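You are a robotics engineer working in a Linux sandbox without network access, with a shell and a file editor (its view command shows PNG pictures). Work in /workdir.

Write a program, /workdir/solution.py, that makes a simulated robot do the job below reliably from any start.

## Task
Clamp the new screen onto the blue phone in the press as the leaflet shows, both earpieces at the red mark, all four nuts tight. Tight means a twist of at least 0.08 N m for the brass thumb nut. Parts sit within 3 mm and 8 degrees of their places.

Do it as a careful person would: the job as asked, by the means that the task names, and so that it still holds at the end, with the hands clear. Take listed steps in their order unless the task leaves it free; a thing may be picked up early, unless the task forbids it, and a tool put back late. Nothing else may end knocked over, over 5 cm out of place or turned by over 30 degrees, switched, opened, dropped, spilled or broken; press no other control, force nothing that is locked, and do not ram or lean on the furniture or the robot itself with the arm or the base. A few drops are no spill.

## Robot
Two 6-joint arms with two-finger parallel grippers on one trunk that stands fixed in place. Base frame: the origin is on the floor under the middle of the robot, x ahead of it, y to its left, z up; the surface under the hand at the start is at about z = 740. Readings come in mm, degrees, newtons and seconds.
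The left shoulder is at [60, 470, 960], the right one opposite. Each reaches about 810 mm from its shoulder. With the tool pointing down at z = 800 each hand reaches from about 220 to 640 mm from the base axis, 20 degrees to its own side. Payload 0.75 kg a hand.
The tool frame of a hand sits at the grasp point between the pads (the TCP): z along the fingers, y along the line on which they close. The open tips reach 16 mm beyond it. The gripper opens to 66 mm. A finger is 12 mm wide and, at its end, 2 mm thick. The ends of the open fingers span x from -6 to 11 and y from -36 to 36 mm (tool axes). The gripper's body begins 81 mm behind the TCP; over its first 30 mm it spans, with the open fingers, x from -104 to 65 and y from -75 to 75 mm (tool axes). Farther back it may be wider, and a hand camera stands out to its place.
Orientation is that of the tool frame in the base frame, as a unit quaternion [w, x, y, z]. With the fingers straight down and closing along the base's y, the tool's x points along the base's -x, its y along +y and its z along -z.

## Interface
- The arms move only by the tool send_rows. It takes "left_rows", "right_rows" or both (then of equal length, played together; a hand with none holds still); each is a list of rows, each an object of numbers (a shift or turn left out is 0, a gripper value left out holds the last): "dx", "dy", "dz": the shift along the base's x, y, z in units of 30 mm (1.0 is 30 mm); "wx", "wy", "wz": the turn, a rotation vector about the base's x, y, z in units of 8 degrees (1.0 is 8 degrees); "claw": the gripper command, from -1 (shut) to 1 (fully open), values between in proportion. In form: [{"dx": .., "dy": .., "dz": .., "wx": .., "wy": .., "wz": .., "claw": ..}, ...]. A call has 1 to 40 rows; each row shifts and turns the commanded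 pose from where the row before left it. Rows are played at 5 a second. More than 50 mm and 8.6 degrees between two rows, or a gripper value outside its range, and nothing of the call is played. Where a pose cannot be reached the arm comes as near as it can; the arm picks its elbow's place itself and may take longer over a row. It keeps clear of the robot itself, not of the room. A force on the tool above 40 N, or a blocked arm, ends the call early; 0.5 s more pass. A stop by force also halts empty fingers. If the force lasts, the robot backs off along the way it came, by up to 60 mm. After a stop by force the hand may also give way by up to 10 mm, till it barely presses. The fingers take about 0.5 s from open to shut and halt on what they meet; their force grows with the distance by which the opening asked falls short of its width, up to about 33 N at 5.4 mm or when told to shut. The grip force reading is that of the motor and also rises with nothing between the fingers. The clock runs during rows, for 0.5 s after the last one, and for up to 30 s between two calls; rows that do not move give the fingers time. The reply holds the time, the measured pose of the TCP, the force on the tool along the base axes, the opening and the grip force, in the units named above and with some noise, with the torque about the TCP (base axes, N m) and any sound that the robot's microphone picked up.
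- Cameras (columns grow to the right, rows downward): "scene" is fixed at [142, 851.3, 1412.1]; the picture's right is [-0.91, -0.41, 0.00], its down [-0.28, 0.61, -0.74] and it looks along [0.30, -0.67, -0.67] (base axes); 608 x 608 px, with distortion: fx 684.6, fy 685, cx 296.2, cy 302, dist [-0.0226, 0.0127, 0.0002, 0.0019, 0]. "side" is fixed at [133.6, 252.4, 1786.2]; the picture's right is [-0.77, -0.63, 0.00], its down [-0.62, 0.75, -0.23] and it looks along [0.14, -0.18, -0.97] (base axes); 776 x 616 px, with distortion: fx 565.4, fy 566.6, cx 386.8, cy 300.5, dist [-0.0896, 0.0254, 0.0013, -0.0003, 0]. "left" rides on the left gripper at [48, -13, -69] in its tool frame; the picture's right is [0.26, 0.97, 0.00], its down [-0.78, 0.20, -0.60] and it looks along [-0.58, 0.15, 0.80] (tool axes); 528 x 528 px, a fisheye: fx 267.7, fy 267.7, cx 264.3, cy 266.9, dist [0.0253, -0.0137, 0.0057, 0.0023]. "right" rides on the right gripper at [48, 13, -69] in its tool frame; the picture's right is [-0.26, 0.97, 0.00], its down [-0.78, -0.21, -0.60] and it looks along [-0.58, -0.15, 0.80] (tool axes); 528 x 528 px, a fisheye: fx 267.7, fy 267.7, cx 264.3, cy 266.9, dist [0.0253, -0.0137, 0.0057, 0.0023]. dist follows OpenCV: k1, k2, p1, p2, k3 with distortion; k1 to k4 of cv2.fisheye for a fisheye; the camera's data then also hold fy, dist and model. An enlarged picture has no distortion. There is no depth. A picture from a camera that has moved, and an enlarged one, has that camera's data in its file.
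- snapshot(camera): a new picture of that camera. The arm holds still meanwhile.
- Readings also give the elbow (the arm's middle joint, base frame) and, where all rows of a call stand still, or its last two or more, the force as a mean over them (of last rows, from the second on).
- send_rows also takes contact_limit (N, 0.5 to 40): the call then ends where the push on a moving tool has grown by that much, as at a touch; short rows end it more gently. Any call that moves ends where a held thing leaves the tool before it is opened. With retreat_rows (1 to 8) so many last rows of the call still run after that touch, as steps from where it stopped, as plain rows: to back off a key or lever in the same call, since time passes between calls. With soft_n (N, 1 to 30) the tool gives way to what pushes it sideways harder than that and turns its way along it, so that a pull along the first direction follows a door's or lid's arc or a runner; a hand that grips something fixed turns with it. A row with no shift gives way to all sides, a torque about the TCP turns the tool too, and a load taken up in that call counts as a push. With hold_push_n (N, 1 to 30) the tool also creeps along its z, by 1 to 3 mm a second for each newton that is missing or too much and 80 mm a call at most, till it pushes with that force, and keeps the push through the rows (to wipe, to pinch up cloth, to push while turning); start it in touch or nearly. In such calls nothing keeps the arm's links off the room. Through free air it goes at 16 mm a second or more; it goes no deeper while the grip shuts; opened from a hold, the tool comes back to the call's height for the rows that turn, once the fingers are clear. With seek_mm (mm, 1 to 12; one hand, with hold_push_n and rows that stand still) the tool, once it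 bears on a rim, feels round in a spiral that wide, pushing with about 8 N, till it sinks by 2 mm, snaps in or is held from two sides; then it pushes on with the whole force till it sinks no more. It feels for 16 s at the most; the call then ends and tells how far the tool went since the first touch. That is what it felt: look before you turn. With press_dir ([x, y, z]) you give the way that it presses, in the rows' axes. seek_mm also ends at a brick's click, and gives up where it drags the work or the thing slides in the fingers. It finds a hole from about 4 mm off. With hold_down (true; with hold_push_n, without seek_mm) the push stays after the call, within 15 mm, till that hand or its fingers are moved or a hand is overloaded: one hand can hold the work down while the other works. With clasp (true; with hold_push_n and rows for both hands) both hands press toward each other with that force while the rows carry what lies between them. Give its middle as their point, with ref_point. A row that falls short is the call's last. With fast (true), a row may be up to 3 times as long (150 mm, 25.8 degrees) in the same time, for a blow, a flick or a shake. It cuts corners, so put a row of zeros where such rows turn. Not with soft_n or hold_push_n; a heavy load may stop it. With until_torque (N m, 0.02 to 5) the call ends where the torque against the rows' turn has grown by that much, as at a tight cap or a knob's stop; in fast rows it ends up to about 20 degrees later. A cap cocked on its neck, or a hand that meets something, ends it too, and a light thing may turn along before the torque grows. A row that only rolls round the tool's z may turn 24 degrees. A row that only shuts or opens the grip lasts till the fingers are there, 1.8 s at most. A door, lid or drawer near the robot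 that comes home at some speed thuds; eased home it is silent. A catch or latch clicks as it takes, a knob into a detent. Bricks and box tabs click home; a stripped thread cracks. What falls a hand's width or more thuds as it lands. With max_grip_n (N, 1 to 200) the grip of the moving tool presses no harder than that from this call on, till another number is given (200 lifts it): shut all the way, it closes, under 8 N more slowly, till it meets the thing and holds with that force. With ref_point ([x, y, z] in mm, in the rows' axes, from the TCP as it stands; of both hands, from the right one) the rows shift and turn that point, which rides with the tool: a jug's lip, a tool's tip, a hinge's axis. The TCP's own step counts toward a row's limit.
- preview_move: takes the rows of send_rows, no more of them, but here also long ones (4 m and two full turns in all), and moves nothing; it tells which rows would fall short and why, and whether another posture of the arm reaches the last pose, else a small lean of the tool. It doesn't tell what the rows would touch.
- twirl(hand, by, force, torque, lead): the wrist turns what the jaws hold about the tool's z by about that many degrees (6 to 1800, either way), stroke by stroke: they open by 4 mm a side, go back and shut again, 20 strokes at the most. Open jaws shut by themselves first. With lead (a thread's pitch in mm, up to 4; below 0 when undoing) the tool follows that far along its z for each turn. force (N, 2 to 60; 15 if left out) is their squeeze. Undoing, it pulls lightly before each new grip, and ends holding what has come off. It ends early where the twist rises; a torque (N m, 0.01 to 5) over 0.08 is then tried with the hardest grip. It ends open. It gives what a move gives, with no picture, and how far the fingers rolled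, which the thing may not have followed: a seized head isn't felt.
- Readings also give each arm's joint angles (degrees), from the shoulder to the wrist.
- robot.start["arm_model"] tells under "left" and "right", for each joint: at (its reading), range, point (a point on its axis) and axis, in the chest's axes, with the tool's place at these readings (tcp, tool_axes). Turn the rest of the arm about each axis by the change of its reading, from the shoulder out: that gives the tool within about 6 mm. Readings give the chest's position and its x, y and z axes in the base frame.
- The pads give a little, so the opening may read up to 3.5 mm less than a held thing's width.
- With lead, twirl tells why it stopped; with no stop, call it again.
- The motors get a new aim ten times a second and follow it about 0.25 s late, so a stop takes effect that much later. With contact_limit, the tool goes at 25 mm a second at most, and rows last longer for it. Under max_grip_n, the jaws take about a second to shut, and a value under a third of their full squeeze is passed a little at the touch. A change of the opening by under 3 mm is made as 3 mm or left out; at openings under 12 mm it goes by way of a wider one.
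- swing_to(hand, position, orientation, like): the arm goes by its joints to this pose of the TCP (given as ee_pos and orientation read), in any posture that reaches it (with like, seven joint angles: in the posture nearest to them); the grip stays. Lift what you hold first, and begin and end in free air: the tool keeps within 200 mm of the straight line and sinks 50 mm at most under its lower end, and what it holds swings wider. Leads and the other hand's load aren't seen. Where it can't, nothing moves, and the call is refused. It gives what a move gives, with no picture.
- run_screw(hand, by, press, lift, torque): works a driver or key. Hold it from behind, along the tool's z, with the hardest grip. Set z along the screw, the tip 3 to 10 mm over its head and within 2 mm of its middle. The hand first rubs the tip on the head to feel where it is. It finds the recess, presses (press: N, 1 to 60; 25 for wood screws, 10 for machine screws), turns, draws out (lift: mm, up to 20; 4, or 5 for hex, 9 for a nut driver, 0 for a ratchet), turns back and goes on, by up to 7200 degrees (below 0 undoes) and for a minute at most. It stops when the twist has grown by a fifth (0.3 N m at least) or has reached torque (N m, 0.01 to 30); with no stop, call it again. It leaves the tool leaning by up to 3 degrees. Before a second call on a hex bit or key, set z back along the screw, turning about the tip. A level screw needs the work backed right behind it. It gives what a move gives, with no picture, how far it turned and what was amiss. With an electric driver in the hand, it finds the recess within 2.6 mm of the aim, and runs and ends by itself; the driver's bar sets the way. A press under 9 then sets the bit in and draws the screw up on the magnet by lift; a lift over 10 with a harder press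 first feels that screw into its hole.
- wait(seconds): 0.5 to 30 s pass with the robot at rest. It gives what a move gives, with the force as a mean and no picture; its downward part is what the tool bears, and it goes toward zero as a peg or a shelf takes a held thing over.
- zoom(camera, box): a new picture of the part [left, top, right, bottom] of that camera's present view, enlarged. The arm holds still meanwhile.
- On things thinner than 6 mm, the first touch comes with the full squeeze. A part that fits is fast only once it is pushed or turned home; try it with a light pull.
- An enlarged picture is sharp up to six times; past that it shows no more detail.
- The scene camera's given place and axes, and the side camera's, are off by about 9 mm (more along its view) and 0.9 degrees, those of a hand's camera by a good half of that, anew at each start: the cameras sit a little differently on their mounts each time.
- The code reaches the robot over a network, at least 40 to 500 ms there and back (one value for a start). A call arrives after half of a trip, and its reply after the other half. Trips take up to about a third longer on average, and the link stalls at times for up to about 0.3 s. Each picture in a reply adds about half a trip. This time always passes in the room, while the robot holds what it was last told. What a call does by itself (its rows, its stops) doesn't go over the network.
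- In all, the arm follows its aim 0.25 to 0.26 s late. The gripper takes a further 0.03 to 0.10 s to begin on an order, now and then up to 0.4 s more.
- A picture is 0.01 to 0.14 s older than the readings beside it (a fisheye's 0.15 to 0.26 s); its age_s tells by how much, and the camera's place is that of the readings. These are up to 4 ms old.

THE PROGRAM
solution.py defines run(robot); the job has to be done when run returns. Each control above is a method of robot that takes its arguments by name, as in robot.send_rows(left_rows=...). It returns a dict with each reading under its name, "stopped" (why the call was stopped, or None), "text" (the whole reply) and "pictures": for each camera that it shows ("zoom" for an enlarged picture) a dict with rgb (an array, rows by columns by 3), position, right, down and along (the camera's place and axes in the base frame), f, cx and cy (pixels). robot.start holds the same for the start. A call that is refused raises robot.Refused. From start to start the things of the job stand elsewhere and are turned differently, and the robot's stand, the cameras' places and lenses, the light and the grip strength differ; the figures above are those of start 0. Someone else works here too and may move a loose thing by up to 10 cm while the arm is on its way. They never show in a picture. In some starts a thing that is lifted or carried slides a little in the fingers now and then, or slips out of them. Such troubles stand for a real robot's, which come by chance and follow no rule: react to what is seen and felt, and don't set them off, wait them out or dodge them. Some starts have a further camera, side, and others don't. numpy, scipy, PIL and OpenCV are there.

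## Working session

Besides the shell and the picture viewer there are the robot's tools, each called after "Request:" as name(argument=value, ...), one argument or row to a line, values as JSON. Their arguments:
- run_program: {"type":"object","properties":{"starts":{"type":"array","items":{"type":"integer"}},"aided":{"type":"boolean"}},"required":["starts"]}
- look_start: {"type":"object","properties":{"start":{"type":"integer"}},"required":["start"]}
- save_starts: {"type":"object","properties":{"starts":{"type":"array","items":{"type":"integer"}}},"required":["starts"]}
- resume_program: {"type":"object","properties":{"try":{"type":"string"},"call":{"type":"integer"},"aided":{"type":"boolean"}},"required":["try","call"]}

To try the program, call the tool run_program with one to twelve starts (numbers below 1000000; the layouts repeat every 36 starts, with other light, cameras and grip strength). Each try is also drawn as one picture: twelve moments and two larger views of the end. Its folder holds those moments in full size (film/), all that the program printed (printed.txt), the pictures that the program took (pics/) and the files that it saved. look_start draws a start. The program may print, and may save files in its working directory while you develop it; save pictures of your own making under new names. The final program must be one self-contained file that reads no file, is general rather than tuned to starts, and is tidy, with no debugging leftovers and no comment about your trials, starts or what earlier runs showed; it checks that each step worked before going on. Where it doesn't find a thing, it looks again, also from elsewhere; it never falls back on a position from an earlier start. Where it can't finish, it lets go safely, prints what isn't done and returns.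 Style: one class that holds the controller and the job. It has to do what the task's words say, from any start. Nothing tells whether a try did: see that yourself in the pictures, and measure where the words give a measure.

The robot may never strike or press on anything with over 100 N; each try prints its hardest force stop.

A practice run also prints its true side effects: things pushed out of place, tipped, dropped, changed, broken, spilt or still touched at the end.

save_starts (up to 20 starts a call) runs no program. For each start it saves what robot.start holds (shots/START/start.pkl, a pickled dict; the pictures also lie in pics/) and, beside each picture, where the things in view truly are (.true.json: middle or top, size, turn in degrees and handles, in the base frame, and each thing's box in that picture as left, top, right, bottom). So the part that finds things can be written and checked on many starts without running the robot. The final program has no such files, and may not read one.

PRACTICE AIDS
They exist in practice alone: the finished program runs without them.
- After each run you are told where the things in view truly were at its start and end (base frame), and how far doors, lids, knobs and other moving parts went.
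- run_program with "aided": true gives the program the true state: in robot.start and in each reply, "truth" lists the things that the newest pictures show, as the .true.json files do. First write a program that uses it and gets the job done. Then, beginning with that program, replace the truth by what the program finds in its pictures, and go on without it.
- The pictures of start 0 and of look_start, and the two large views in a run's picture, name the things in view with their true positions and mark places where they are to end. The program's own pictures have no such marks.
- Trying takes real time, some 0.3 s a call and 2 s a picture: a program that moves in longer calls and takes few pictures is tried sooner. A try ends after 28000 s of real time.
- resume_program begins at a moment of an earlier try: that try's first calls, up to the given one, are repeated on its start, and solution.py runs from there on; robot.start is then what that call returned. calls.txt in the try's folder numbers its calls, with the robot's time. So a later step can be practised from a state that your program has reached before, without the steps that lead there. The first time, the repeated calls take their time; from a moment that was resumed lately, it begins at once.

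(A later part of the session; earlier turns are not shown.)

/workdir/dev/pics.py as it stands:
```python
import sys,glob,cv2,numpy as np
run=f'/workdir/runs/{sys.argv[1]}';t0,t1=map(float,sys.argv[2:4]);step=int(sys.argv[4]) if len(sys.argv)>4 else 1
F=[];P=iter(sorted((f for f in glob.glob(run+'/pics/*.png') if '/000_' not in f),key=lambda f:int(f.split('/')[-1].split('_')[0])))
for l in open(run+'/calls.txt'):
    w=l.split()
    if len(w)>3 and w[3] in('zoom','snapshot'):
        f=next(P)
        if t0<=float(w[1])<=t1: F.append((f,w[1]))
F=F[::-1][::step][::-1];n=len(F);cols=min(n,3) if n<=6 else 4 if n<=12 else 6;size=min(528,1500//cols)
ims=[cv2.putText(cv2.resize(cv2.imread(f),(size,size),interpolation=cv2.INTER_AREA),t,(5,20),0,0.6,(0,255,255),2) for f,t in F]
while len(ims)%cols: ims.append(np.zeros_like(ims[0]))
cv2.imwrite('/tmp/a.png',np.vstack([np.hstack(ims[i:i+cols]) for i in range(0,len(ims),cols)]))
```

View /workdir/runs/070_start384/film.png

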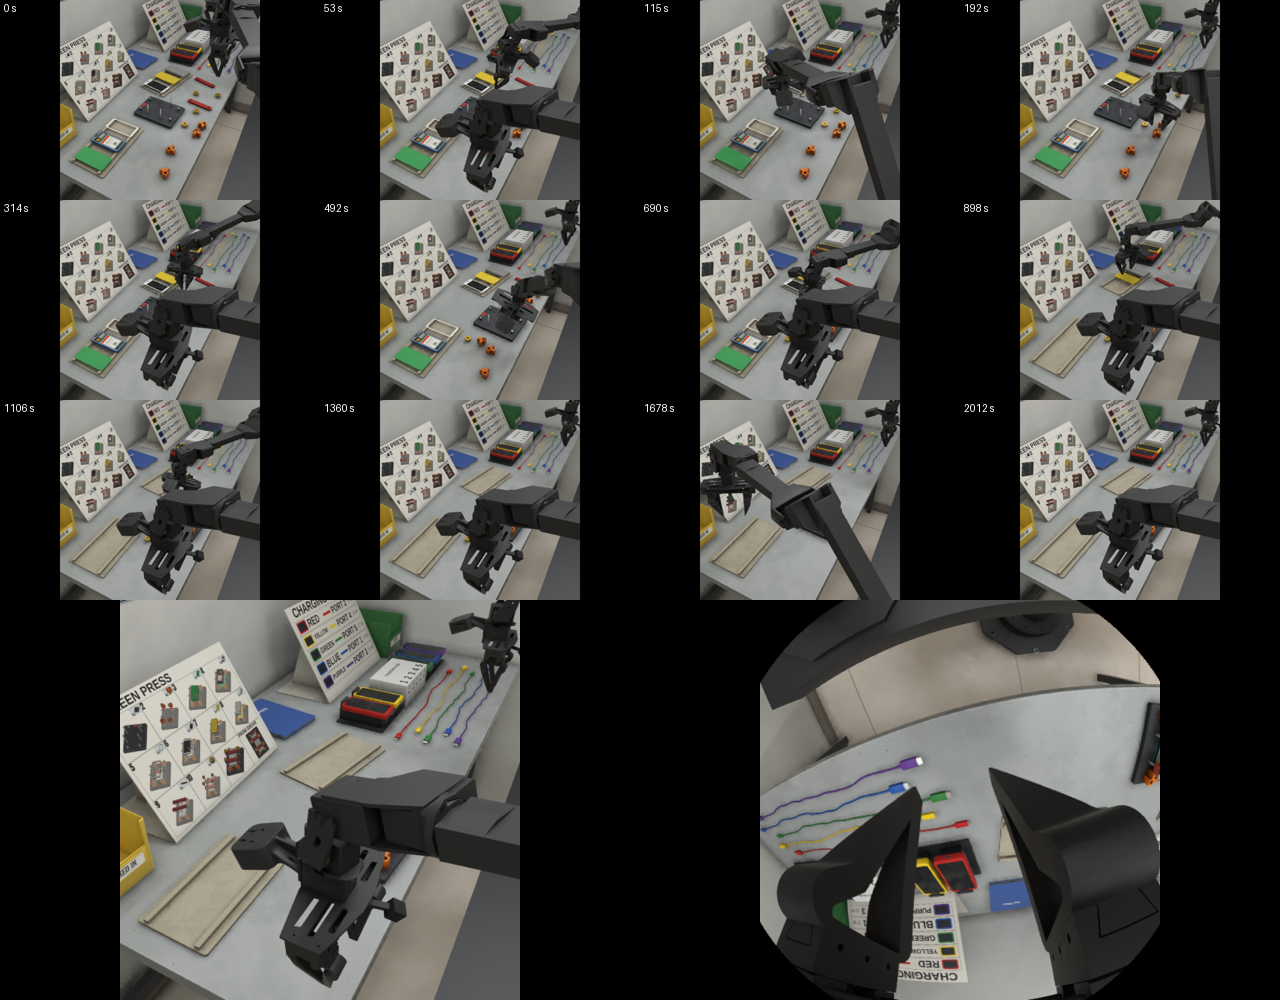

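```bash
cd /workdir; d=runs/070_start384; sed -n 780,960p $d/calls.txt | cut -c1-200 | paste - - - | column -t | cut -c1-200
```

```text
bash: column: command not found
```

```bash
cd /workdir; wc -l src/*.py; grep -n "def " solution.py | cut -c1-150
```

```text
  730 src/a_head.py
  207 src/b_control.py
  131 src/c_look.py
  126 src/d_find.py
  256 src/e_plan.py
  252 src/f_handle.py
  212 src/g_job.py
 1914 total
26:    def __init__(self, **values):
32:def turn(x=0.0, y=0.0, z=0.0):
39:def shift(x=0.0, y=0.0, z=0.0):
45:def inv(pose):
52:def carry(pose, points):
56:def twist(pose):
61:def untwist(vector):
65:def gap(start, end):
70:def unit(vector):
74:def heading(pose):
78:def tilt(pose):
82:def level(x, y, z, yaw=0.0):
86:def rotation(pose):
90:def apart(a, b):
95:def wrap(angle, period=360):
114:def rect(hx, hy, radius=0.0, at=(0, 0)):
122:def box(x0, x1, y0, y1):
126:def disc(radius, at=(0, 0), count=20):
131:def layers(*rings):
135:def prism(ring, bottom, top):
139:def solid(points, tint=None, weight=1.0, floor=-1e9, step=2.0, opaque=True, glossy=False):
149:def mark(ring, z, tint, weight=1.0, step=2.0):
154:def silhouette(body, eye):
170:def pierced(body, eye, points, reach=1.0):
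180:def outline(shape, pose, others=()):
211:def project(pic, points):
223:def in_picture(pic, pixels, margin=4):
231:def sample(image, pixels):
236:def colour_cast(pic):
245:def balance(pic, cast):
253:def find_edges(pic, rim, pose, span):
255:    def pixels(points):
281:def fit(pic, shape, guess, prior, others, spans):
300:def top_view(pic, camera, points):
306:def coloured(image, colour):
313:def level_grid(middle, height, reach, step):
318:def shadow(shape, pose, eye, grid):
328:def patches_of(pic, camera, kind, grid, others):
336:def peaks(scores, count, spacing):
345:def blobs(pic, camera, kind, others):
355:def match(pic, camera, kind, point, others):
370:def search(pic, camera, kind, rest, step):
380:    def edges(tint, way):
387:    def mean_at(maps, points, yaw):
428:def chain(side, joints):
446:def joints_for(side, pose):
463:def pointing(direction, yaw=0.0):
469:def grip_at(x, y, z, yaw=0.0, lean=0.0, bank=0.0):
474:def finger(opening, sign):
481:def hand_points(opening):
510:def flat(thickness, tint, *marks):
514:def sort(name, count, height, width, symmetry, shape, patches, rest=TABLE):
520:def resting(kind, orientation):
526:def may_tumble(kind, colour, whole, orientations):
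533:def tumbled(kind, pose):
537:def centroid(kind, pose):
541:def underside(kind, pose):
545:def shape_at(kind, pose):
612:def footprint(kind, pose, margin=0.0):
619:def covered(things, margin=0.0):
623:def inland(area):
628:def places(kind):
639:def grip_on(kind, x, y, z, yaw, lean, bank=0, skew=0):
647:def grips(kind):
674:def outer_grips(kind):
682:def far_grips(kind):
694:def turning_grips(kind, pose):
717:def tow(pose, hitch, pull):
734:    def __init__(self, robot):
750:    def joints(self, hand):
759:    def tool(self, hand):
762:    def opening(self, hand):
765:    def reaches(self, hand, pose, spare=0.0):
776:    def aim_for(hand, joints, ways=0.0, urge=0.0):
782:    def sync(self, hand):
794:    def play(self, hand, rows, **options):
801:    def rows_to(self, hand, aim, speed):
825:    def drive(self, hand, waypoints, speed, free=True, still=0, urge=0.0):
835:    def go(self, hand, *poses, speed=25, still=0, touching=False):
847:    def rates(self, hand, point):
853:    def settle(self, hand, goal, point, across=1.0, up=1.5, yaw=0.8, lean=1.2, tries=12):
870:    def ease(self, hand, point, *steps, speed=3):
882:    def lower(self, hand, point, depth):
888:    def roll(self, hand, angle, still=0, **options):
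896:    def relax(self, hand):
900:    def travel(self, hand, pose, still=0):
902:        def raised(low):
913:    def within_reach(self, hand, pose):
923:    def park(self, hand):
928:    def call_on(self, hand):
932:    def set_jaws(self, hand, opening):
935:    def shut_jaws(self, hand, force):
940:    def camera(self, hand):
943:    def look(self, hand):
949:    def close_up(self, hand, points, margin=10):
959:    def measure(self, hand, pic, shape, guess, spread, others=(), span=3):
973:    def viewpoints(self, hand, point, distances, leans):
983:    def view(self, hand, spot, distance=270, yaw=0, leans=(0, 14, 28, 40)):
995:    def load(self, pose):
999:    def sight_press(self, hand, error):
1016:    def note_press(self, place):
1023:    def calibrate(self):
1025:        def misses(values):
1046:    def find_press(self, hand):
1051:    def study_press(self, hand, count):
1071:    def all_of(self, kind):
1074:    def missing(self):
1077:    def measure_fallen(self, hand, pic, thing, shape, guess, spread, span):
1083:    def refine(self, hand, pic, thing, piled):
1096:    def scan(self, spot, yaw):
1118:    def is_new(self, thing):
1127:    def inspect(self, thing, yaw):
1152:    def sift(self, finds, yaw):
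1165:    def rounds(self):
1172:    def find_parts(self):
1185:    def find_again(self, thing, last_seen):
1197:    def table(self):
1202:    def clearance(self, thing, pose, grip):
1220:    def upright(self, kind):
1223:    def holds(self, thing, pose, ways=None, lifting=False):
1236:    def lifts(self, thing, pose):
1244:    def free_places(self, thing, near, keep_off, rest, step):
1256:    def rightings(self, thing, keep_off):
1269:    def hardship(self, thing, pose):
1274:    def drags(self, thing):
1289:    def stopovers(self, thing, onward, keep_off=np.False_):
1291:        def varied(costs):
1309:    def in_the_way(self, area):
1312:    def barred(self, pose):
1320:    def moves_out_of(self, area, spared=None):
1327:    def make_room(self, thing, onward):
1336:    def free_slots(self, kind):
1340:    def nudges(self, thing):
1354:    def plan(self, kind):
1381:    def awkwardness(self, pose):
1383:        def stretch(point, shoulder):
1397:    def displacement(self, pose):
1402:    def hitches(self, handles):
1413:    def plan_pulls(self, handles, badness):
1418:        def crowding(pose):
1423:        def effort(option, way):
1429:        def manned(option):
1453:    def neighbours(self, thing, pose):
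1458:    def picture_of(self, hand, kind, pose, margin):
1463:    def locate(self, hand, thing, error=5.0):
1475:    def held_at(self, hand):
1478:    def check_hold(self, hand, error=2.0):
1495:    def straddle(self, hand, thing, grip):
1516:    def grasp(self, hand, kind):
1521:    def pick(self, hand, thing, grip):
1530:    def steer(self, hand, *poses, speed=4):
1534:    def let_go(self, hand):
1540:    def set_down(self, hand, tool):
1549:    def overhang(self, hand):
1553:    def height(self, hand, slot):
1556:    def wiggle(self, hand, radius, sink=0.0):
1563:    def slip_on(self, hand, slot, entry):
1584:    def dip(self, hand, slot, rim):
1589:        def dipped(y, depth, roll):
1600:    def lay_in(self, hand, slot):
1618:    def wound(self, hand):
1622:    def spin(self, hand, nut):
1632:    def knurl(self, hand, nut):
1642:    def wrench(self, hand, nut, friction):
1655:    def centre(self, hand, nut, across):
1660:    def run_down(self, hand, nut):
1678:    def pull(self, hand, path):
1705:    def aim_at(self, hand, slot):
1716:    def insert(self, hand, slot):
1733:    def sits_in(self, hand, thing, slot, goal):
1741:    def fit_in(self, hand, thing, grip, slot):
1745:    def lay_aside(self, hand, thing, grip, goal):
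1755:    def drag(self, hand, thing, grip, goal):
1764:    def nudge(self, hand, thing, grip, slot):
1775:    def get_clear(self, hand):
1783:    def recover(self, hand, thing):
1802:    def attempt(self, step, hand, thing, *arguments):
1816:    def make(self, move):
1821:    def fit_all(self, kind):
1829:    def tighten(self, hand, nut, grip):
1837:    def loose_nuts(self):
1840:    def tighten_all(self):
1852:    def tug(self, hand, press, pull):
1859:    def shift_press(self, handles, badness):
1872:    def prepare(self):
1885:    def put_back(self):
1890:    def steps(self):
1897:    def work(self):
1913:def run(robot):
```

```bash
cd /workdir; d=runs/070_start384; sed -n 780,960p $d/calls.txt | cut -c1-60 | paste - - - - | cut -c1-200
```

```text
780 1353.2 s zoom	781 1354.7 s swing_to	782 1359.0 s send_rows	783 1360.0 s send_rows
784 1360.8 s swing_to	785 1365.1 s send_rows	786 1365.2 s zoom	787 1367.4 s send_rows
788 1368.5 s send_rows	789 1369.5 s send_rows	790 1370.6 s send_rows	791 1371.6 s send_rows
792 1373.0 s send_rows	793 1375.1 s send_rows	794 1375.2 s zoom	795 1376.0 s swing_to
796 1379.2 s send_rows	797 1379.2 s zoom	798 1379.3 s snapshot	799 1381.3 s send_rows
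800 1382.7 s send_rows	801 1385.6 s send_rows	802 1385.7 s zoom	803 1386.9 s send_rows
804 1389.1 s send_rows	805 1389.1 s zoom	806 1397.4 s swing_to	807 1401.2 s send_rows
808 1402.4 s send_rows	809 1403.1 s swing_to	810 1407.7 s send_rows	811 1407.8 s zoom
812 1409.0 s send_rows	813 1410.0 s send_rows	814 1411.1 s send_rows	815 1412.5 s send_rows
816 1414.7 s send_rows	817 1414.7 s zoom	818 1415.5 s swing_to	819 1420.8 s send_rows
820 1422.4 s send_rows	821 1423.4 s send_rows	822 1424.5 s send_rows	823 1426.3 s send_rows
824 1427.5 s send_rows	825 1429.4 s send_rows	826 1430.6 s swing_to	827 1435.2 s send_rows
828 1436.3 s send_rows	829 1437.1 s swing_to	830 1441.7 s send_rows	831 1441.7 s zoom
832 1442.9 s send_rows	833 1443.9 s send_rows	834 1445.1 s send_rows	835 1446.4 s send_rows
836 1448.8 s send_rows	837 1449.8 s send_rows	838 1451.0 s send_rows	839 1452.9 s send_rows
840 1454.3 s send_rows	841 1455.1 s swing_to	842 1460.5 s send_rows	843 1460.5 s snapshot
844 1462.1 s swing_to	845 1465.3 s send_rows	846 1465.4 s snapshot	847 1466.8 s swing_to
848 1469.1 s send_rows	849 1469.2 s zoom	850 1471.2 s swing_to	851 1474.4 s send_rows
852 1475.2 s swing_to	853 1478.8 s send_rows	854 1478.8 s zoom	855 1480.9 s swing_to
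856 1484.1 s send_rows	857 1484.9 s swing_to	858 1488.4 s send_rows	859 1488.5 s zoom
860 1490.6 s swing_to	861 1492.6 s send_rows	862 1492.6 s zoom	863 1494.7 s swing_to
864 1498.7 s send_rows	865 1498.7 s snapshot	866 1500.1 s swing_to	867 1502.5 s send_rows
868 1502.5 s zoom	869 1504.6 s swing_to	870 1506.6 s send_rows	871 1506.6 s zoom
872 1508.8 s swing_to	873 1510.9 s send_rows	874 1511.0 s zoom	875 1513.0 s swing_to
876 1514.7 s send_rows	877 1514.8 s zoom	878 1516.6 s swing_to	879 1523.0 s send_rows
880 1523.0 s snapshot	881 1524.4 s swing_to	882 1526.8 s send_rows	883 1526.8 s zoom
884 1528.8 s swing_to	885 1530.5 s send_rows	886 1530.6 s zoom	887 1532.6 s swing_to
888 1534.3 s send_rows	889 1534.4 s zoom	890 1536.4 s swing_to	891 1540.4 s send_rows
892 1540.4 s snapshot	893 1541.9 s swing_to	894 1544.7 s send_rows	895 1544.7 s snapshot
896 1546.2 s swing_to	897 1549.0 s send_rows	898 1549.0 s snapshot	899 1550.2 s swing_to
900 1553.0 s send_rows	901 1553.1 s snapshot	902 1554.5 s swing_to	903 1557.6 s send_rows
904 1558.4 s swing_to	905 1562.0 s send_rows	906 1562.0 s snapshot	907 1563.4 s swing_to
908 1566.2 s send_rows	909 1566.2 s snapshot	910 1567.5 s swing_to	911 1570.3 s send_rows
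912 1570.3 s snapshot	913 1571.6 s swing_to	914 1574.4 s send_rows	915 1574.4 s snapshot
916 1575.9 s swing_to	917 1578.7 s send_rows	918 1579.4 s swing_to	919 1583.2 s send_rows
920 1583.3 s zoom	921 1585.0 s swing_to	922 1588.6 s send_rows	923 1588.7 s zoom
924 1589.9 s swing_to	925 1593.5 s send_rows	926 1594.2 s swing_to	927 1597.2 s send_rows
928 1597.3 s zoom	929 1598.3 s swing_to	930 1601.1 s send_rows	931 1601.1 s zoom
932 1602.2 s swing_to	933 1605.5 s send_rows	934 1606.3 s swing_to	935 1609.9 s send_rows
936 1609.9 s snapshot	937 1611.4 s swing_to	938 1613.9 s send_rows	939 1614.0 s snapshot
940 1615.1 s swing_to	941 1617.7 s send_rows	942 1617.7 s snapshot	943 1618.9 s swing_to
944 1621.3 s send_rows	945 1621.3 s snapshot	946 1622.6 s swing_to	947 1625.8 s send_rows
948 1626.6 s swing_to	949 1630.2 s send_rows	950 1630.2 s snapshot	951 1631.5 s swing_to
952 1634.1 s send_rows	953 1634.2 s snapshot	954 1635.3 s swing_to	955 1638.1 s send_rows
956 1638.1 s snapshot	957 1639.3 s swing_to	958 1642.1 s send_rows	959 1642.1 s snapshot
960 1643.5 s swing_to			
```

```bash
cd /workdir; sed -n 1450,1914p solution.py
```

```text
    # ------------------------------------------------------------------ handling

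    def neighbours(self, thing, pose):
        """The things that may hide a part of one at this pose."""
        return [other for other in [self.press, *self.things] if other is not thing
                and apart(other.pose, pose) < (45 if other.kind.rests and thing.kind.rests else 110)]

    def picture_of(self, hand, kind, pose, margin):
        if kind is STOP or kind is NUT:
            return self.close_up(hand, carry(pose, kind.points), margin)
        return self.look(hand)

    def locate(self, hand, thing, error=5.0):
        """Look for a thing near where it is believed to lie; tell whether it is there."""
        kind, pic = thing.kind, self.picture_of(hand, thing.kind, thing.pose, 10 + 2 * error)
        on_table = underside(kind, thing.pose) < TABLE + 0.01
        loose = [1, 0.4, 0.4] if tilt(thing.pose) < 0.01 else [2, 2, 2] if on_table else [6, 6, 6]
        seen = self.measure(hand, pic, shape_at(kind, thing.pose), thing.pose, [error, error, *loose, error],
                            self.neighbours(thing, thing.pose), error)
        if seen.share < (0.35 if kind is PRESS else 0.5):
            return False
        thing.pose = seen.place if tilt(seen.place) > 3 else level(*seen.place[:3, 3], heading(seen.place))
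        return True

    def held_at(self, hand):
        return self.tool(hand) @ hand.hold

    def check_hold(self, hand, error=2.0):
        """Measure how the held thing sits in the fingers."""
        kind, guess = hand.held.kind, self.held_at(hand)
        pic, fits = self.picture_of(hand, kind, guess, 30), {}
        for doubt in error, 1, 9:
            lean = 0.7 if kind is NUT and doubt < 9 else 1.5 * doubt
            spread = [doubt, 1.5, doubt, 1, lean, 1] if kind in FLATS else [doubt, doubt, doubt, lean, lean, doubt]
            seen = self.measure(hand, pic, shape_at(kind, hand.held.pose), guess, spread, span=1.5 * doubt)
            fits[seen] = seen.share - 0.02 * doubt
            if doubt == error and seen.share > 0.75:
                break
        seen = max(fits, key=fits.get)
        if seen.share < (0.25 if kind is PLATE else 0.5) or self.opening(hand) < kind.width - 4:
            raise Trouble(f'the {kind.name} has slipped')
        hand.hold = hand.mount @ seen.pose
        hand.held.pose = self.held_at(hand)

    def straddle(self, hand, thing, grip):
        """Find a thing from close above, and bring the open fingers down round it."""
        kind = thing.kind
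        self.call_on(hand)
        self.set_jaws(hand, WIDEST)
        self.travel(hand, shift(z=40) @ thing.pose @ grip.pose, still=2)
        if not self.locate(hand, thing):
            raise Trouble(f'the {kind.name} is not where it was')
        if kind.width + 14 < WIDEST:
            self.set_jaws(hand, kind.width + 14)
        goal = thing.pose @ grip.pose
        above = shift(z=kind.height + 4 - grip.tips) @ goal
        self.go(hand, above)
        self.settle(hand, above @ TIPS, TIPS, across=1.5, up=3, yaw=1.5, lean=1.5, tries=5)
        if np.linalg.norm(gap(self.tool(hand), above)[:3]) > 12:
            raise Trouble(f'the {hand.side} hand does not get down to the {kind.name}')
        self.go(hand, goal, speed=10)
        self.settle(hand, goal @ TIPS, TIPS, across=1.0, up=1.2, yaw=0.8, tries=6)
        if kind.height - grip.tips < 4:
            self.lower(hand, TIPS, 2.5)

    def grasp(self, hand, kind):
        self.shut_jaws(hand, 14 if kind in (GREEN_PAD, BEZEL, SCREEN, YELLOW_PAD) else 200)
        if not -4 < self.opening(hand) - kind.width < (5 if kind is STOP else 2):
            raise Trouble(f'the fingers have missed the {kind.name}')

    def pick(self, hand, thing, grip):
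        self.straddle(hand, thing, grip)
        self.grasp(hand, thing.kind)
        hand.held, hand.origin = thing, self.tool(hand)
        hold = inv(hand.origin @ TIPS) @ thing.pose
        hand.hold = TIPS @ turn(*np.degrees(np.cross((hold @ grip.laid)[:3, 1], [0, 1, 0]))) @ hold
        self.go(hand, shift(z=35) @ hand.origin, speed=10, still=2)
        self.check_hold(hand, 3)

    def steer(self, hand, *poses, speed=4):
        """Move the held thing through these poses, also where it touches."""
        self.go(hand, *(pose @ inv(hand.hold) for pose in poses), speed=speed, touching=True)

    def let_go(self, hand):
        """Open the fingers a little, and rise straight up."""
        self.set_jaws(hand, self.opening(hand) + 10)
        hand.held = None
        self.go(hand, self.within_reach(hand, shift(z=50) @ self.tool(hand)), speed=15, still=2)

    def set_down(self, hand, tool):
        """Leave the held thing where the tool is at this pose; it comes to rest between the fingers."""
        self.travel(hand, shift(z=20) @ tool)
        self.go(hand, tool, speed=5, touching=True)
        self.relax(hand)
        self.set_jaws(hand, self.opening(hand) + 5)
        self.play(hand, [{}] * 6)
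        self.let_go(hand)

    def overhang(self, hand):
        """How far the fingertips reach below the held thing."""
        return max(0.0, -(inv(hand.hold) @ TIPS)[2, 3])

    def height(self, hand, slot):
        return self.held_at(hand)[2, 3] - slot[2, 3]

    def wiggle(self, hand, radius, sink=0.0):
        """Let the aim of the held thing circle and sink."""
        arc = np.linspace(0, 4 * np.pi, 13)
        swell = radius * np.sin(arc / 4)
        path = np.c_[swell * np.cos(arc), swell * np.sin(arc), -sink * arc / arc[-1]]
        self.ease(hand, hand.hold, *np.diff(path, axis=0), speed=5)

    def slip_on(self, hand, slot, entry):
        """Lower the held thing over the pegs or posts whose tips stand entry above its slot."""
        sunk, loose, hold = max(entry - 4, 1.9), 1 if hand.held.kind is NUT else 2, hand.hold
        for attempt in range(8):
            above = shift(*0.2 * attempt * np.array([np.cos(2.4 * attempt), np.sin(2.4 * attempt)]), entry + 3.5) @ slot
            self.go(hand, shift(z=8) @ above @ inv(hand.hold), above @ inv(hand.hold), speed=6)
            self.settle(hand, above, hand.hold, 0.6, 1.5, 0.5 if hand.held.kind.symmetry else 9)
            self.lower(hand, hand.hold, self.height(hand, slot) - entry + min(8, entry + 1))
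            if self.height(hand, slot) > sunk:
                self.ease(hand, hand.hold, (*gap(self.held_at(hand), slot)[:2], 0))
                self.wiggle(hand, 2 + loose / 2, 2)
            if self.height(hand, slot) < sunk:
                self.wiggle(hand, 1, self.height(hand, slot) + loose)
            self.check_hold(hand)
            held = self.held_at(hand)
            if self.height(hand, slot) < sunk and apart(held, slot) < 4 and tilt(held) < 4.5 * loose:
                return
            if tilt(inv(hold) @ hand.hold) > 10 * loose:
                break
        raise Trouble(f'the {hand.held.kind.name} does not go on')

    def dip(self, hand, slot, rim):
        """Dip one long edge of the held part between the stops, slide it to them, lower it and level it."""
        inward, side = np.sign(carry(inv(slot), SHOULDER[hand.side])[:2])
        edge, first, bottom = shift(y=29 * side), min(4, rim), rim - self.overhang(hand)

        def dipped(y, depth, roll):
            return slot @ shift(0.3 * inward, side * y, rim - depth) @ turn(x=-side * roll) @ inv(edge)

        self.go(hand, *(dipped(19, depth, 12) @ inv(hand.hold) for depth in (-20, -6)), speed=8)
        self.settle(hand, dipped(19, -6, 12) @ edge, hand.hold @ edge, 0.8, 2, 0.5)
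        self.steer(hand, dipped(19, first, 12), *(dipped(30.5, first, roll) for roll in (12, 8, 5)))
        self.settle(hand, dipped(30, first, 5) @ edge, hand.hold @ edge, 0.5, 1.5, 0.5, tries=8)
        depth = np.clip(bottom, first, 12)
        self.lower(hand, hand.hold, depth - first)
        self.steer(hand, dipped(29.5, depth, 0), dipped(29, bottom + 0.5, 0), speed=3)

    def lay_in(self, hand, slot):
        """Lay the held part between the stops; where an end stays on top of them, try again farther from it."""
        rim = self.press.pose[2, 3] + STOP.height - slot[2, 3]
        for _ in range(3):
            self.dip(hand, slot, rim)
            for _ in range(3):
                self.check_hold(hand)
                corners = carry(inv(slot) @ self.held_at(hand), layers((rect(60, 27), 0)))
                if corners[:, 2].max() < max(1.2, min(rim - 2, self.overhang(hand) + 5)):
                    return
                away = -unit(corners[:, 2] @ np.sign(corners[:, :2]))
                self.ease(hand, hand.hold, (*gap(self.held_at(hand), slot @ shift(*2 * away))[:2], 0))
                self.wiggle(hand, 2.5, 1)
            self.check_hold(hand)
            self.steer(hand, shift(z=rim + 8) @ self.held_at(hand))
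            slot = slot @ shift(*1.2 * away)
        raise Trouble(f'the {hand.held.kind.name} does not go between the stops')

    def wound(self, hand):
        """How far the wrist is rolled clockwise."""
        return SIDE[hand.side] * hand.aim[5]

    def spin(self, hand, nut):
        """Give a gripped nut that is still far from its seat a whole stroke at once, leaning on it lightly."""
        left = nut.slot[2, 3] - THREAD_END - PITCH * STROKE / 180
        self.lower(hand, TIPS, 2)
        try:
            self.roll(hand, STROKE - self.wound(hand), until_torque=0.05)
        except Trouble:
            left = PITCH
        nut.slot = level(*nut.slot[:2, 3], THREAD_END + left)

    def knurl(self, hand, nut):
        """The angle at which the teeth of the gripped nut stand in the fingers."""
        pic = self.picture_of(hand, NUT, nut.pose, 15)
        seen = self.measure(hand, pic, NUT.shape, nut.pose, [2, 2, 1, 0.5, 0.5, 1], span=2)
        centred = inv(hand.mount) @ shift(*(hand.mount @ seen.pose)[:3, 3]) @ DOWN
        rings = [layers((disc(radius, count=360), NUT.height)) for radius in (10.3, 11.3, 11.6, 11.9)]
        colours = sample(pic['image'], project(pic, carry(centred, rings)))
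        notches = np.linalg.norm(colours[1:] - colours[0], axis=2).sum(0)
        return np.angle(np.fft.rfft(notches)[TEETH], deg=True) / TEETH

    def wrench(self, hand, nut, friction):
        """Turn the gripped nut in steps; it is tight once it resists and stays behind the hardest grip."""
        twists, step, angle = [], SMALL_STEP, self.knurl(hand, nut)
        while self.wound(hand) < STROKE - 8 and self.opening(hand) > NUT.width - 2.5:
            felt = self.roll(hand, step, still=1) - friction
            before, angle = angle, self.knurl(hand, nut)
            behind = (before - angle) % (360 / TEETH)
            twists = twists + [felt] if step == SMALL_STEP and abs(behind - step) < 1.8 else []
            step = SMALL_STEP if abs(wrap(behind, 360 / TEETH)) > 1.8 or felt > 1.5 * TIGHT else BIG_STEP
            if len(twists) >= 3 and np.mean(twists[-3:]) > TIGHT:
                return True
        return False

    def centre(self, hand, nut, across):
        """Bring the tool's axis onto that of the straddled nut."""
        foot = self.tool(hand) @ shift(z=TIP + 3)
        self.settle(hand, shift(*gap(foot, nut.pose)[:3]) @ foot, shift(z=TIP + 3), across, 1.5, 5, 2, 4)

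    def run_down(self, hand, nut):
        """Screw the straddled nut down till it is tight; the back strokes show the wrist's own friction."""
        friction = []
        for _ in range(12):
            self.set_jaws(hand, NUT.width + 24)
            self.centre(hand, nut, 3)
            friction.append(self.roll(hand, -STROKE - self.wound(hand)))
            if not self.locate(hand, nut, 3):
                raise Trouble('the nut is not on its post')
            self.centre(hand, nut, 0.8)
            self.grasp(hand, NUT)
            if nut.slot[2, 3] > THREAD_END + 1.3 * PITCH:
                self.spin(hand, nut)
            elif self.wrench(hand, nut, np.median(friction)) and nut.pose[2, 3] < PRESS_TOP + THREAD_END + 3.5:
                return
            self.relax(hand)
        raise Trouble('the nut does not get tight')

    def pull(self, hand, path):
        """Drag the gripped press along a path, with a limited force that slants upward to ease the friction."""
        start, slack, done = self.tool(hand), hand.slack.copy(), 0
        tools, last = [pose @ inv(path[0]) @ start for pose in path], len(path) - 1
        step = gap(start, tools[-1])[:3] / last
        force, limit = 5 * unit(step[:2]), 14
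        try:
            for ahead in range(2 * last + 10):
                goal = tools[int(np.clip(min(done + 1.6, 1 + ahead / 2), 1, last))]
                miss = gap(self.tool(hand), goal)
                force += 0.2 * miss[:2]
                force *= min(1, limit / np.linalg.norm(force))
                lift = 0.85 * np.linalg.norm(force) + miss[2]
                hand.slack = slack + GIVE * (np.r_[force, lift] @ self.rates(hand, TIPS)[:3])
                self.go(hand, goal, speed=10, touching=True)
                limit = np.clip(limit + (27 - np.linalg.norm(self.now[hand.side + '_force'])) / 2, 2, 14)
                done = gap(start, self.tool(hand))[:3] @ step / (step @ step)
                if done > last - 0.4:
                    break
        finally:
            hand.slack = slack
            nearest = int(np.clip(done + 0.5, 0, last))
            self.stands.append(shift(*gap(tools[nearest], self.tool(hand))[:2]) @ path[nearest])
        self.go(hand, shift(z=start[2, 3] - self.tool(hand)[2, 3]) @ self.tool(hand), speed=10, touching=True)

    # ------------------------------------------------------------------ the job

    def aim_at(self, hand, slot):
        """Where a slot is as seen from close by, so that the arm's errors cancel."""
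        others, pic = self.load(self.press.pose) + [hand.held] * bool(hand.held), self.look(hand)
        near, far = (self.measure(hand, pic, PRESS.shape, self.press.pose, [error, error, 1.5, 0.5, 0.5, error / 3],
                                  others, error) for error in (4, 9))
        seen = far if far.share > near.share + 0.15 else near
        if seen.share < 0.35:
            raise Trouble('the press is not where it was')
        self.note_press(seen.place)
        return level(*seen.place[:3, 3], heading(seen.place)) @ slot

    def insert(self, hand, slot):
        """Put the held thing into its slot in the press, and see that it stays there."""
        thing, kind = hand.held, hand.held.kind
        entry = (PEG_TOP if kind is STOP else STOP.height + 12 if kind in FLATS else POST_TOP) - slot[2, 3]
        self.travel(hand, self.press.pose @ shift(z=entry + 14) @ slot @ inv(hand.hold), still=2)
        self.check_hold(hand, 4)
        goal = self.aim_at(hand, slot)
        if self.clearance(thing, self.press.pose @ shift(z=self.overhang(hand)) @ slot, inv(hand.hold)) < -1:
            raise Trouble(f'the {kind.name} sits askew in the fingers')
        if kind in FLATS:
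            self.lay_in(hand, goal)
        else:
            self.slip_on(hand, goal, entry)
        self.let_go(hand)
        if not self.sits_in(hand, thing, slot, goal):
            raise Trouble(f'the {kind.name} is not in its place')

    def sits_in(self, hand, thing, slot, goal):
        """Tell whether a thing is seen in a slot, which lies at goal as this camera sees it; if so, note it."""
        before, thing.pose = thing.pose, goal
        seated = (self.locate(hand, thing) and thing.pose[2, 3] < goal[2, 3] + 3
                  and apart(thing.pose, goal) < (2.5 if thing.kind in FLATS else 5))
        thing.pose, thing.slot = (self.press.pose @ slot, slot) if seated else (before, None)
        return seated

    def fit_in(self, hand, thing, grip, slot):
        self.pick(hand, thing, grip)
        self.insert(hand, slot)

    def lay_aside(self, hand, thing, grip, goal):
        fallen = tumbled(thing.kind, thing.pose)
        self.pick(hand, thing, grip)
        tool = goal @ (grip.laid if fallen else inv(hand.hold))
        lowest = min(underside(thing.kind, tool @ hand.hold), carry(tool, hand_points(thing.kind.width))[:, 2].min())
        self.set_down(hand, shift(z=TABLE - lowest) @ tool)
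        thing.pose = goal
        if fallen:
            self.find_again(thing, goal)

    def drag(self, hand, thing, grip, goal):
        """Draw a flat part to a goal without lifting it, for which a slight hold will do."""
        step = shift(*gap(thing.pose, goal)[:2], 1.5)
        self.straddle(hand, thing, grip)
        self.grasp(hand, thing.kind)
        self.go(hand, step @ self.tool(hand), speed=3, touching=True)
        self.let_go(hand)
        self.find_again(thing, goal)

    def nudge(self, hand, thing, grip, slot):
        """Push a flat part off the stops with one of the open fingers, and give it room to drop between them."""
        self.straddle(hand, thing, grip)
        goal, start = self.aim_at(hand, slot), self.tool(hand)
        across = -carry(inv(goal), thing.pose[:3, 3])[1]
        pushes = across + 11 * np.sign(across), across - 2 * np.sign(across)
        self.go(hand, *(shift(*push * goal[:3, 1]) @ start for push in pushes), speed=3, touching=True)
        self.let_go(hand)
        if not self.sits_in(hand, thing, slot, goal):
            raise Trouble(f'the {thing.kind.name} is not in its place')

    def get_clear(self, hand):
        """Put back what the hand still holds, or else just let go."""
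        self.relax(hand)
        if hand.held and self.opening(hand) > hand.held.kind.width - 4:
            self.set_down(hand, shift(z=2) @ hand.origin)
        else:
            self.let_go(hand)

    def recover(self, hand, thing):
        """Get clear after trouble, and find the press and the thing again."""
        held = hand.held
        self.get_clear(hand)
        last_seen = self.tool(hand) if held else thing.pose
        self.set_jaws(hand, WIDEST)
        self.find_press(hand)
        if thing is self.press:
            return
        if thing.slot is not None and self.sits_in(hand, thing, thing.slot, self.aim_at(hand, thing.slot)):
            return
        found = self.find_again(thing, last_seen)
        for slot in self.free_slots(found.kind):
            miss = twist(inv(self.press.pose @ slot) @ found.pose) / [2.5, 2.5, 3, 3, 3, 4]
            if np.abs(miss[:2]).max() < 5 and tilt(found.pose) < 30 if found.kind is NUT else np.abs(miss).max() < 1:
                self.find_press(hand)
                self.sits_in(hand, found, slot, self.aim_at(hand, slot))
                return

    def attempt(self, step, hand, thing, *arguments):
        """Take a step in which a hand works on a thing; tell whether it has worked."""
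        try:
            step(hand, thing, *arguments)
            return True
        except Trouble as trouble:
            print(f'{trouble}; looking again')
        try:
            self.recover(hand, thing)
        except Trouble as trouble:
            print(f'{trouble}; looking again')
            self.recover(hand, thing)
        return False

    def make(self, move):
        hand, grip = move.way
        if not self.attempt(move.step, hand, move.thing, grip, move.goal):
            self.failures[move.thing.kind.name, hand, grip.style] += 1

    def fit_all(self, kind):
        """Get all things of a kind into the press."""
        for _ in range(10 * kind.count):
            if all(thing.slot is not None for thing in self.all_of(kind)):
                return
            self.make(self.plan(kind))
        raise Trouble(f'the {kind.name} cannot be fitted')

    def tighten(self, hand, nut, grip):
        self.straddle(hand, nut, grip)
        self.run_down(hand, nut)
        self.relax(hand)
        self.let_go(hand)
        nut.slot = level(*nut.slot[:2, 3], THREAD_END)
        nut.pose = self.press.pose @ nut.slot

    def loose_nuts(self):
        return [nut for nut in self.all_of(NUT) if nut.slot[2, 3] > THREAD_END]

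    def tighten_all(self):
        for attempt in range(10):
            self.fit_all(NUT)
            if not self.loose_nuts():
                return
            nut = self.loose_nuts()[attempt % len(self.loose_nuts())]
            costs = self.holds(nut, nut.pose, self.upright(NUT))
            if costs:
                hand, grip = min(costs, key=costs.get)
                self.attempt(self.tighten, hand, nut, grip)
        raise Trouble('not all nuts are tight')

    def tug(self, hand, press, pull):
        self.straddle(hand, pull.thing, pull.grip)
        self.grasp(hand, pull.thing.kind)
        self.pull(hand, pull.path)
        self.let_go(hand)
        self.find_press(hand)

    def shift_press(self, handles, badness):
        """Pull the press by these handles till its place is good enough, clearing its way first."""
        for _ in range(20):
            pulls = self.plan_pulls(handles, badness)
            if not pulls:
                return
            area = np.any([footprint(PRESS, pose, 15) for pull in pulls for pose in pull.path[1:]], axis=0)
            moves = self.moves_out_of(area | covered(self.barred(pulls[-1].path[-1])))
            if moves:
                self.make(min(moves, key=lambda move: move.cost))
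            else:
                self.attempt(self.tug, pulls[0].hand, self.press, pulls[0])

    def prepare(self):
        """Calibrate both arms on the press, find the parts, and bring the press within reach."""
        for hand in self.hands:
            self.sync(hand)
        for hand in reversed(self.hands):
            self.call_on(hand)
            self.study_press(hand, 6)
        self.find_parts()
        self.shift_press([self.press], self.awkwardness)
        for hand in self.hands if apart(self.press.pose, self.stands[0]) > 80 else ():
            self.call_on(hand)
            self.study_press(hand, 3)

    def put_back(self):
        self.shift_press(self.all_of(BAR), self.displacement)
        if apart(self.stands[0], self.press.pose) > 50 or abs(gap(self.stands[0], self.press.pose)[5]) > 30:
            raise Trouble('the press does not go back to its place')

    def steps(self):
        return [('finding the press and the parts', self.prepare),
                *((f'fitting the {kind.name}' + 's' * (kind.count > 1), partial(self.fit_all, kind))
                  for kind in (STOP, *FLATS, BAR, NUT)),
                ('tightening the nuts', self.tighten_all),
                ('putting the press back', self.put_back)]

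    def work(self):
        steps = self.steps()
        try:
            while steps:
                steps[0][1]()
                steps.pop(0)
            print('The screen is clamped onto the phone, and all four nuts are tight.')
        except (Trouble, self.robot.Refused) as trouble:
            print(f"Stopped because {trouble}. Not done: {', '.join(name for name, _ in steps)}.")
        for hand in self.hands:
            with suppress(Trouble, self.robot.Refused):
                if hand.held or self.tool(hand)[2, 3] < PRESS_TOP + POST_TOP + TIP + 10:
                    self.get_clear(hand)
                self.park(hand)


def run(robot):
    ScreenJob(robot).work()
```

```bash
cd /workdir; python3 dev/pics.py 070_start384 1375 1480
```

```text
(no output)
```

View /tmp/a.png

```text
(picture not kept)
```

```bash
cd /workdir; sed -n 728,960p solution.py
```

```text
    part.grips = grips(part)


class ScreenJob:
    """Controls the two arms and does the job."""

    def __init__(self, robot):
        self.robot = robot
        self.now = robot.start
        self.hands = [Record(side=side, aim=None, slack=np.zeros(6), friction=FRICTION.copy(), offsets=np.zeros(6),
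                             mount=MOUNT[side], lens=None, cast=None, held=None, hold=None, origin=None)
                      for side in SIDE]
        self.things = []
        self.trays = []
        self.bare = np.zeros(GRID.shape[:2], bool)
        self.press = Record(kind=PRESS, pose=level(0, 0, PRESS_TOP))
        self.stands = []
        self.sightings = []
        self.failures = Counter()

    # ------------------------------------------------------------------ moving

    def joints(self, hand):
        """The true joint angles, from the readings of the joints and of the tool."""
        coarse = np.array(self.now[hand.side + '_joint angles'])[[0, 1, 3, 4, 5, 6]]
        read = shift(*self.now[hand.side + '_ee_pos'])
        read[:3, :3] = Rotation.from_quat(np.roll(self.now[hand.side + '_orientation'], -1)).as_matrix()
        pose, rates = chain(hand.side, coarse)
        finer = np.linalg.lstsq(np.vstack([rates, 1.2 * np.eye(6)]), np.r_[gap(pose, read), np.zeros(6)], rcond=None)
        return coarse + finer[0] + hand.offsets

    def tool(self, hand):
        return chain(hand.side, self.joints(hand))[0]

    def opening(self, hand):
        return self.now[hand.side + '_width']

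    def reaches(self, hand, pose, spare=0.0):
        """Whether a pose lies within the joints' ranges and keeps the hand off the robot's cross beam."""
        joints = joints_for(hand.side, pose) - hand.offsets
        if (joints < LOWEST + spare).any() or (joints > HIGHEST - spare / 4).any():
            return False
        if pose[0, 3] > BEAM_FRONT + 220:
            return True
        x, _, z = carry(chain(hand.side, joints)[0], np.vstack([hand_points(WIDEST), WRIST])).T
        return not ((x < BEAM_FRONT + spare) & (z < BEAM_TOP + spare)).any()

    @staticmethod
    def aim_for(hand, joints, ways=0.0, urge=0.0):
        """The aim that carries the arm at these joint angles, and moves each joint its way against friction."""
        upper, fore = np.sin(np.radians([joints[1] + 11, joints[1] + joints[2]]))
        sag = np.array([0, -0.62 * (upper + fore), -0.55 * fore, 0, 0, 0])
        return joints - hand.offsets + sag + hand.slack + (hand.friction + 0.55 * np.abs(sag) + urge) * ways

    def sync(self, hand):
        """Tell the arm its aim outright, in free air: rows only shift it, and it drifts under load."""
        aim = self.aim_for(hand, self.joints(hand)) if hand.aim is None else hand.aim
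        pose = chain(hand.side, aim)[0]
        try:
            self.now = self.robot.swing_to(
                hand=hand.side, position=pose[:3, 3].tolist(), like=np.insert(aim, 2, 0).tolist(),
                orientation=np.roll(Rotation.from_matrix(pose[:3, :3]).as_quat(), 1).tolist())
        except self.robot.Refused:
            pass
        hand.aim = aim

    def play(self, hand, rows, **options):
        for first in range(0, len(rows), 40):
            self.now = self.robot.send_rows(**{hand.side + '_rows': rows[first:first + 40]}, **options)
            if self.now['stopped']:
                hand.aim = self.joints(hand) - hand.offsets
                raise Trouble(f"the {hand.side} arm was stopped: {self.now['stopped']}")

    def rows_to(self, hand, aim, speed):
        """Rows that take the wrist straight to a new aim."""
        start, end = chain(hand.side, hand.aim)[0], chain(hand.side, aim)[0]
        swing = np.degrees(np.arccos(min(1, start[:3, 2] @ end[:3, 2])))
        count = 1 + int(max(np.linalg.norm(end[:3, 3] - start[:3, 3]) / speed, swing / 8))
        while True:
            poses = [start]
            for share in np.arange(1, count) / count:
                axis = unit(start[:3, 2] + share * (end[:3, 2] - start[:3, 2]))
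                wrist = (1 - share) * carry(start, [0, 0, -HAND]) + share * carry(end, [0, 0, -HAND])
                joints = joints_for(hand.side, shift(*wrist + HAND * axis) @ pointing(axis))
                joints[5] = hand.aim[5] + share * (aim[5] - hand.aim[5])
                poses.append(chain(hand.side, joints)[0])
            steps = np.array([gap(a, b) for a, b in zip(poses, poses[1:] + [end])])
            excess = (np.linalg.norm(steps.reshape(-1, 2, 3), axis=2) / [48, 8.4]).max()
            if excess <= 1:
                break
            count = max(count + 1, int(count * excess))
            if count > 200:
                raise Trouble(f'the {hand.side} arm finds no smooth way')
        hand.aim = aim
        return [dict(zip(('dx', 'dy', 'dz', 'wx', 'wy', 'wz'), (step / [30, 30, 30, 8, 8, 8]).tolist()))
                for step in steps]

    def drive(self, hand, waypoints, speed, free=True, still=0, urge=0.0):
        """Move through joint angles. A joint that is not free keeps its aim, so that friction holds it."""
        rows, last = [], self.joints(hand)
        for joints in waypoints:
            for stage in (joints,) if rows else (last, joints):
                aim = self.aim_for(hand, stage, np.clip((joints - last) / 0.03, -1, 1), urge)
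                rows += self.rows_to(hand, np.where(free, aim, hand.aim), speed)
            last = joints
        self.play(hand, rows + [{}] * still)

    def go(self, hand, *poses, speed=25, still=0, touching=False):
        """Move through poses; from a move in free air, learn how far each joint falls short."""
        if not all(self.reaches(hand, pose, -4) for pose in poses):
            raise Trouble(f'the {hand.side} arm does not reach')
        waypoints = [self.joints(hand)] + [joints_for(hand.side, pose) for pose in poses]
        self.drive(hand, waypoints[1:], speed, still=still)
        step, short = waypoints[-1] - waypoints[-2], waypoints[-1] - self.joints(hand)
        if not touching and np.abs(short).max() < 4:
            short = (np.abs(step) > 0.8) * np.clip(short, -0.7, 0.7)
            hand.slack += 0.2 * short
            hand.friction += 0.1 * short * np.sign(step)

    def rates(self, hand, point):
        """How fast each joint shifts and turns the frame point on the tool."""
        pose, rates = chain(hand.side, self.joints(hand))
        rates[:3] += np.radians(np.cross(rates[3:].T, pose[:3, :3] @ point[:3, 3])).T
        return rates

    def settle(self, hand, goal, point, across=1.0, up=1.5, yaw=0.8, lean=1.2, tries=12):
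        """Bring the frame point on the tool within these limits of goal, by as few joints as will do."""
        limits, urge = np.array([across, across, up, lean, lean, yaw]), np.zeros(6)
        for _ in range(tries):
            joints, rates = self.joints(hand), self.rates(hand, point) / limits[:, None]
            miss = gap(self.tool(hand) @ point, goal) / limits
            if np.abs(miss).max() < 1:
                return
            for free in JOINT_SETS:
                step = np.zeros(6)
                step[free] = np.linalg.lstsq(rates[:, free], miss, rcond=None)[0]
                if np.abs(miss - rates @ step).max() < 0.7:
                    break
            self.drive(hand, [joints + step], 10, free, urge=urge)
            stuck = (self.joints(hand) - joints) * np.sign(step) < 0.4 * np.abs(step)
            urge = np.where(free, (urge + 0.1) * stuck, urge)

    def ease(self, hand, point, *steps, speed=3):
        """Shift the aim of the frame point on the tool step by step, with shoulder and wrist alone.

        The arm is soft, so that what a step cannot go becomes a light push.
        """
        rates, rows = self.rates(hand, point), []
        for step in steps:
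            change = np.zeros(6)
            change[[1, 3, 4, 5]] = np.linalg.solve(rates[np.ix_([0, 1, 2, 5], [1, 3, 4, 5])], np.r_[step, 0])
            rows += self.rows_to(hand, hand.aim + change, speed)
        self.play(hand, rows)

    def lower(self, hand, point, depth):
        """Go straight down from rest, with shoulder and wrist alone."""
        step = np.zeros(6)
        step[[1, 3, 4]] = np.linalg.solve(self.rates(hand, point)[:3, [1, 3, 4]], [0, 0, -depth])
        self.drive(hand, [self.joints(hand) + step], 3, np.abs(step) > 0.15)

    def roll(self, hand, angle, still=0, **options):
        """Turn the tool about its own axis, clockwise as seen from above; return the twist against it."""
        count, axis = int(abs(angle) / 23) + 1, chain(hand.side, hand.aim)[0][:3, 2]
        hand.aim = hand.aim + [0, 0, 0, 0, 0, SIDE[hand.side] * angle]
        row = dict(zip(('wx', 'wy', 'wz'), (axis * angle / count / 8).tolist()))
        self.play(hand, [row] * count + [{}] * still, **options)
        return -np.sign(angle) * axis @ self.now[hand.side + '_moment']

    def relax(self, hand):
        """Stop pushing."""
        self.drive(hand, [self.joints(hand)], 25)

    def travel(self, hand, pose, still=0):
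        """Go up, across above everything on the table, and down to a pose."""
        def raised(low):
            return shift(z=max(0, height - low[2, 3])) @ low

        self.sync(hand)
        here = self.tool(hand)
        height = PRESS_TOP + POST_TOP + TIP + 22
        if hand.held:
            height += 15 + 60 * np.sin(np.radians(max(tilt(here @ DOWN), tilt(pose @ DOWN))))
        route = [self.within_reach(hand, raised(here)), self.within_reach(hand, raised(pose)), pose]
        self.go(hand, *route, speed=25 if hand.held else 40, still=still)

    def within_reach(self, hand, pose):
        """The pose, leaned away from the shoulder about the TCP as far as the arm needs."""
        out = unit((pose[:3, 3] - SHOULDER[hand.side]) * [1, 1, 0])
        for lean in range(0, 61, 2):
            leaned = pose.copy()
            leaned[:3, :3] = turn(*lean * np.cross(out, [0, 0, 1]))[:3, :3] @ pose[:3, :3]
            if self.reaches(hand, leaned):
                return leaned
        return pose

    def park(self, hand):
        home = shift(280, -400 * SIDE[hand.side], 960) @ DOWN
        if apart(self.tool(hand), home) > 30:
            self.travel(hand, home)

    def call_on(self, hand):
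        """Get the other hand out of the way."""
        self.park(self.hands[hand is self.hands[0]])

    def set_jaws(self, hand, opening):
        self.play(hand, [{'claw': min(1.0, 2 * opening / WIDEST - 1)}] * 2)

    def shut_jaws(self, hand, force):
        self.play(hand, [{'claw': -1.0}] * 3, max_grip_n=force)

    # ------------------------------------------------------------------ looking

    def camera(self, hand):
        return self.tool(hand) @ hand.mount

    def look(self, hand):
        pic = self.robot.snapshot(camera=hand.side)['pictures'][hand.side]
        if hand.cast is None:
            hand.lens, hand.cast = pic, colour_cast(pic)
        return balance(pic, hand.cast)

    def close_up(self, hand, points, margin=10):
        """An enlarged picture of the region round these points."""
        pixels = project(hand.lens, carry(inv(self.camera(hand)), points))
        size = hand.lens['rgb'].shape[0]
        low, high = np.clip(pixels.min(0), 0, size), np.clip(pixels.max(0), 0, size)
        half = np.clip((high - low).max() / 2 + margin, 45, 190)
        middle = np.clip((low + high) / 2, half, size - half)
        frame = [int(v) for v in (*(middle - half), *(middle + half))]
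        return balance(self.robot.zoom(camera=hand.side, box=frame)['pictures']['zoom'], hand.cast)

    def measure(self, hand, pic, shape, guess, spread, others=(), span=3):
        """Fit a shape whose outline may be off by span from a guess; place is where it is found.
```

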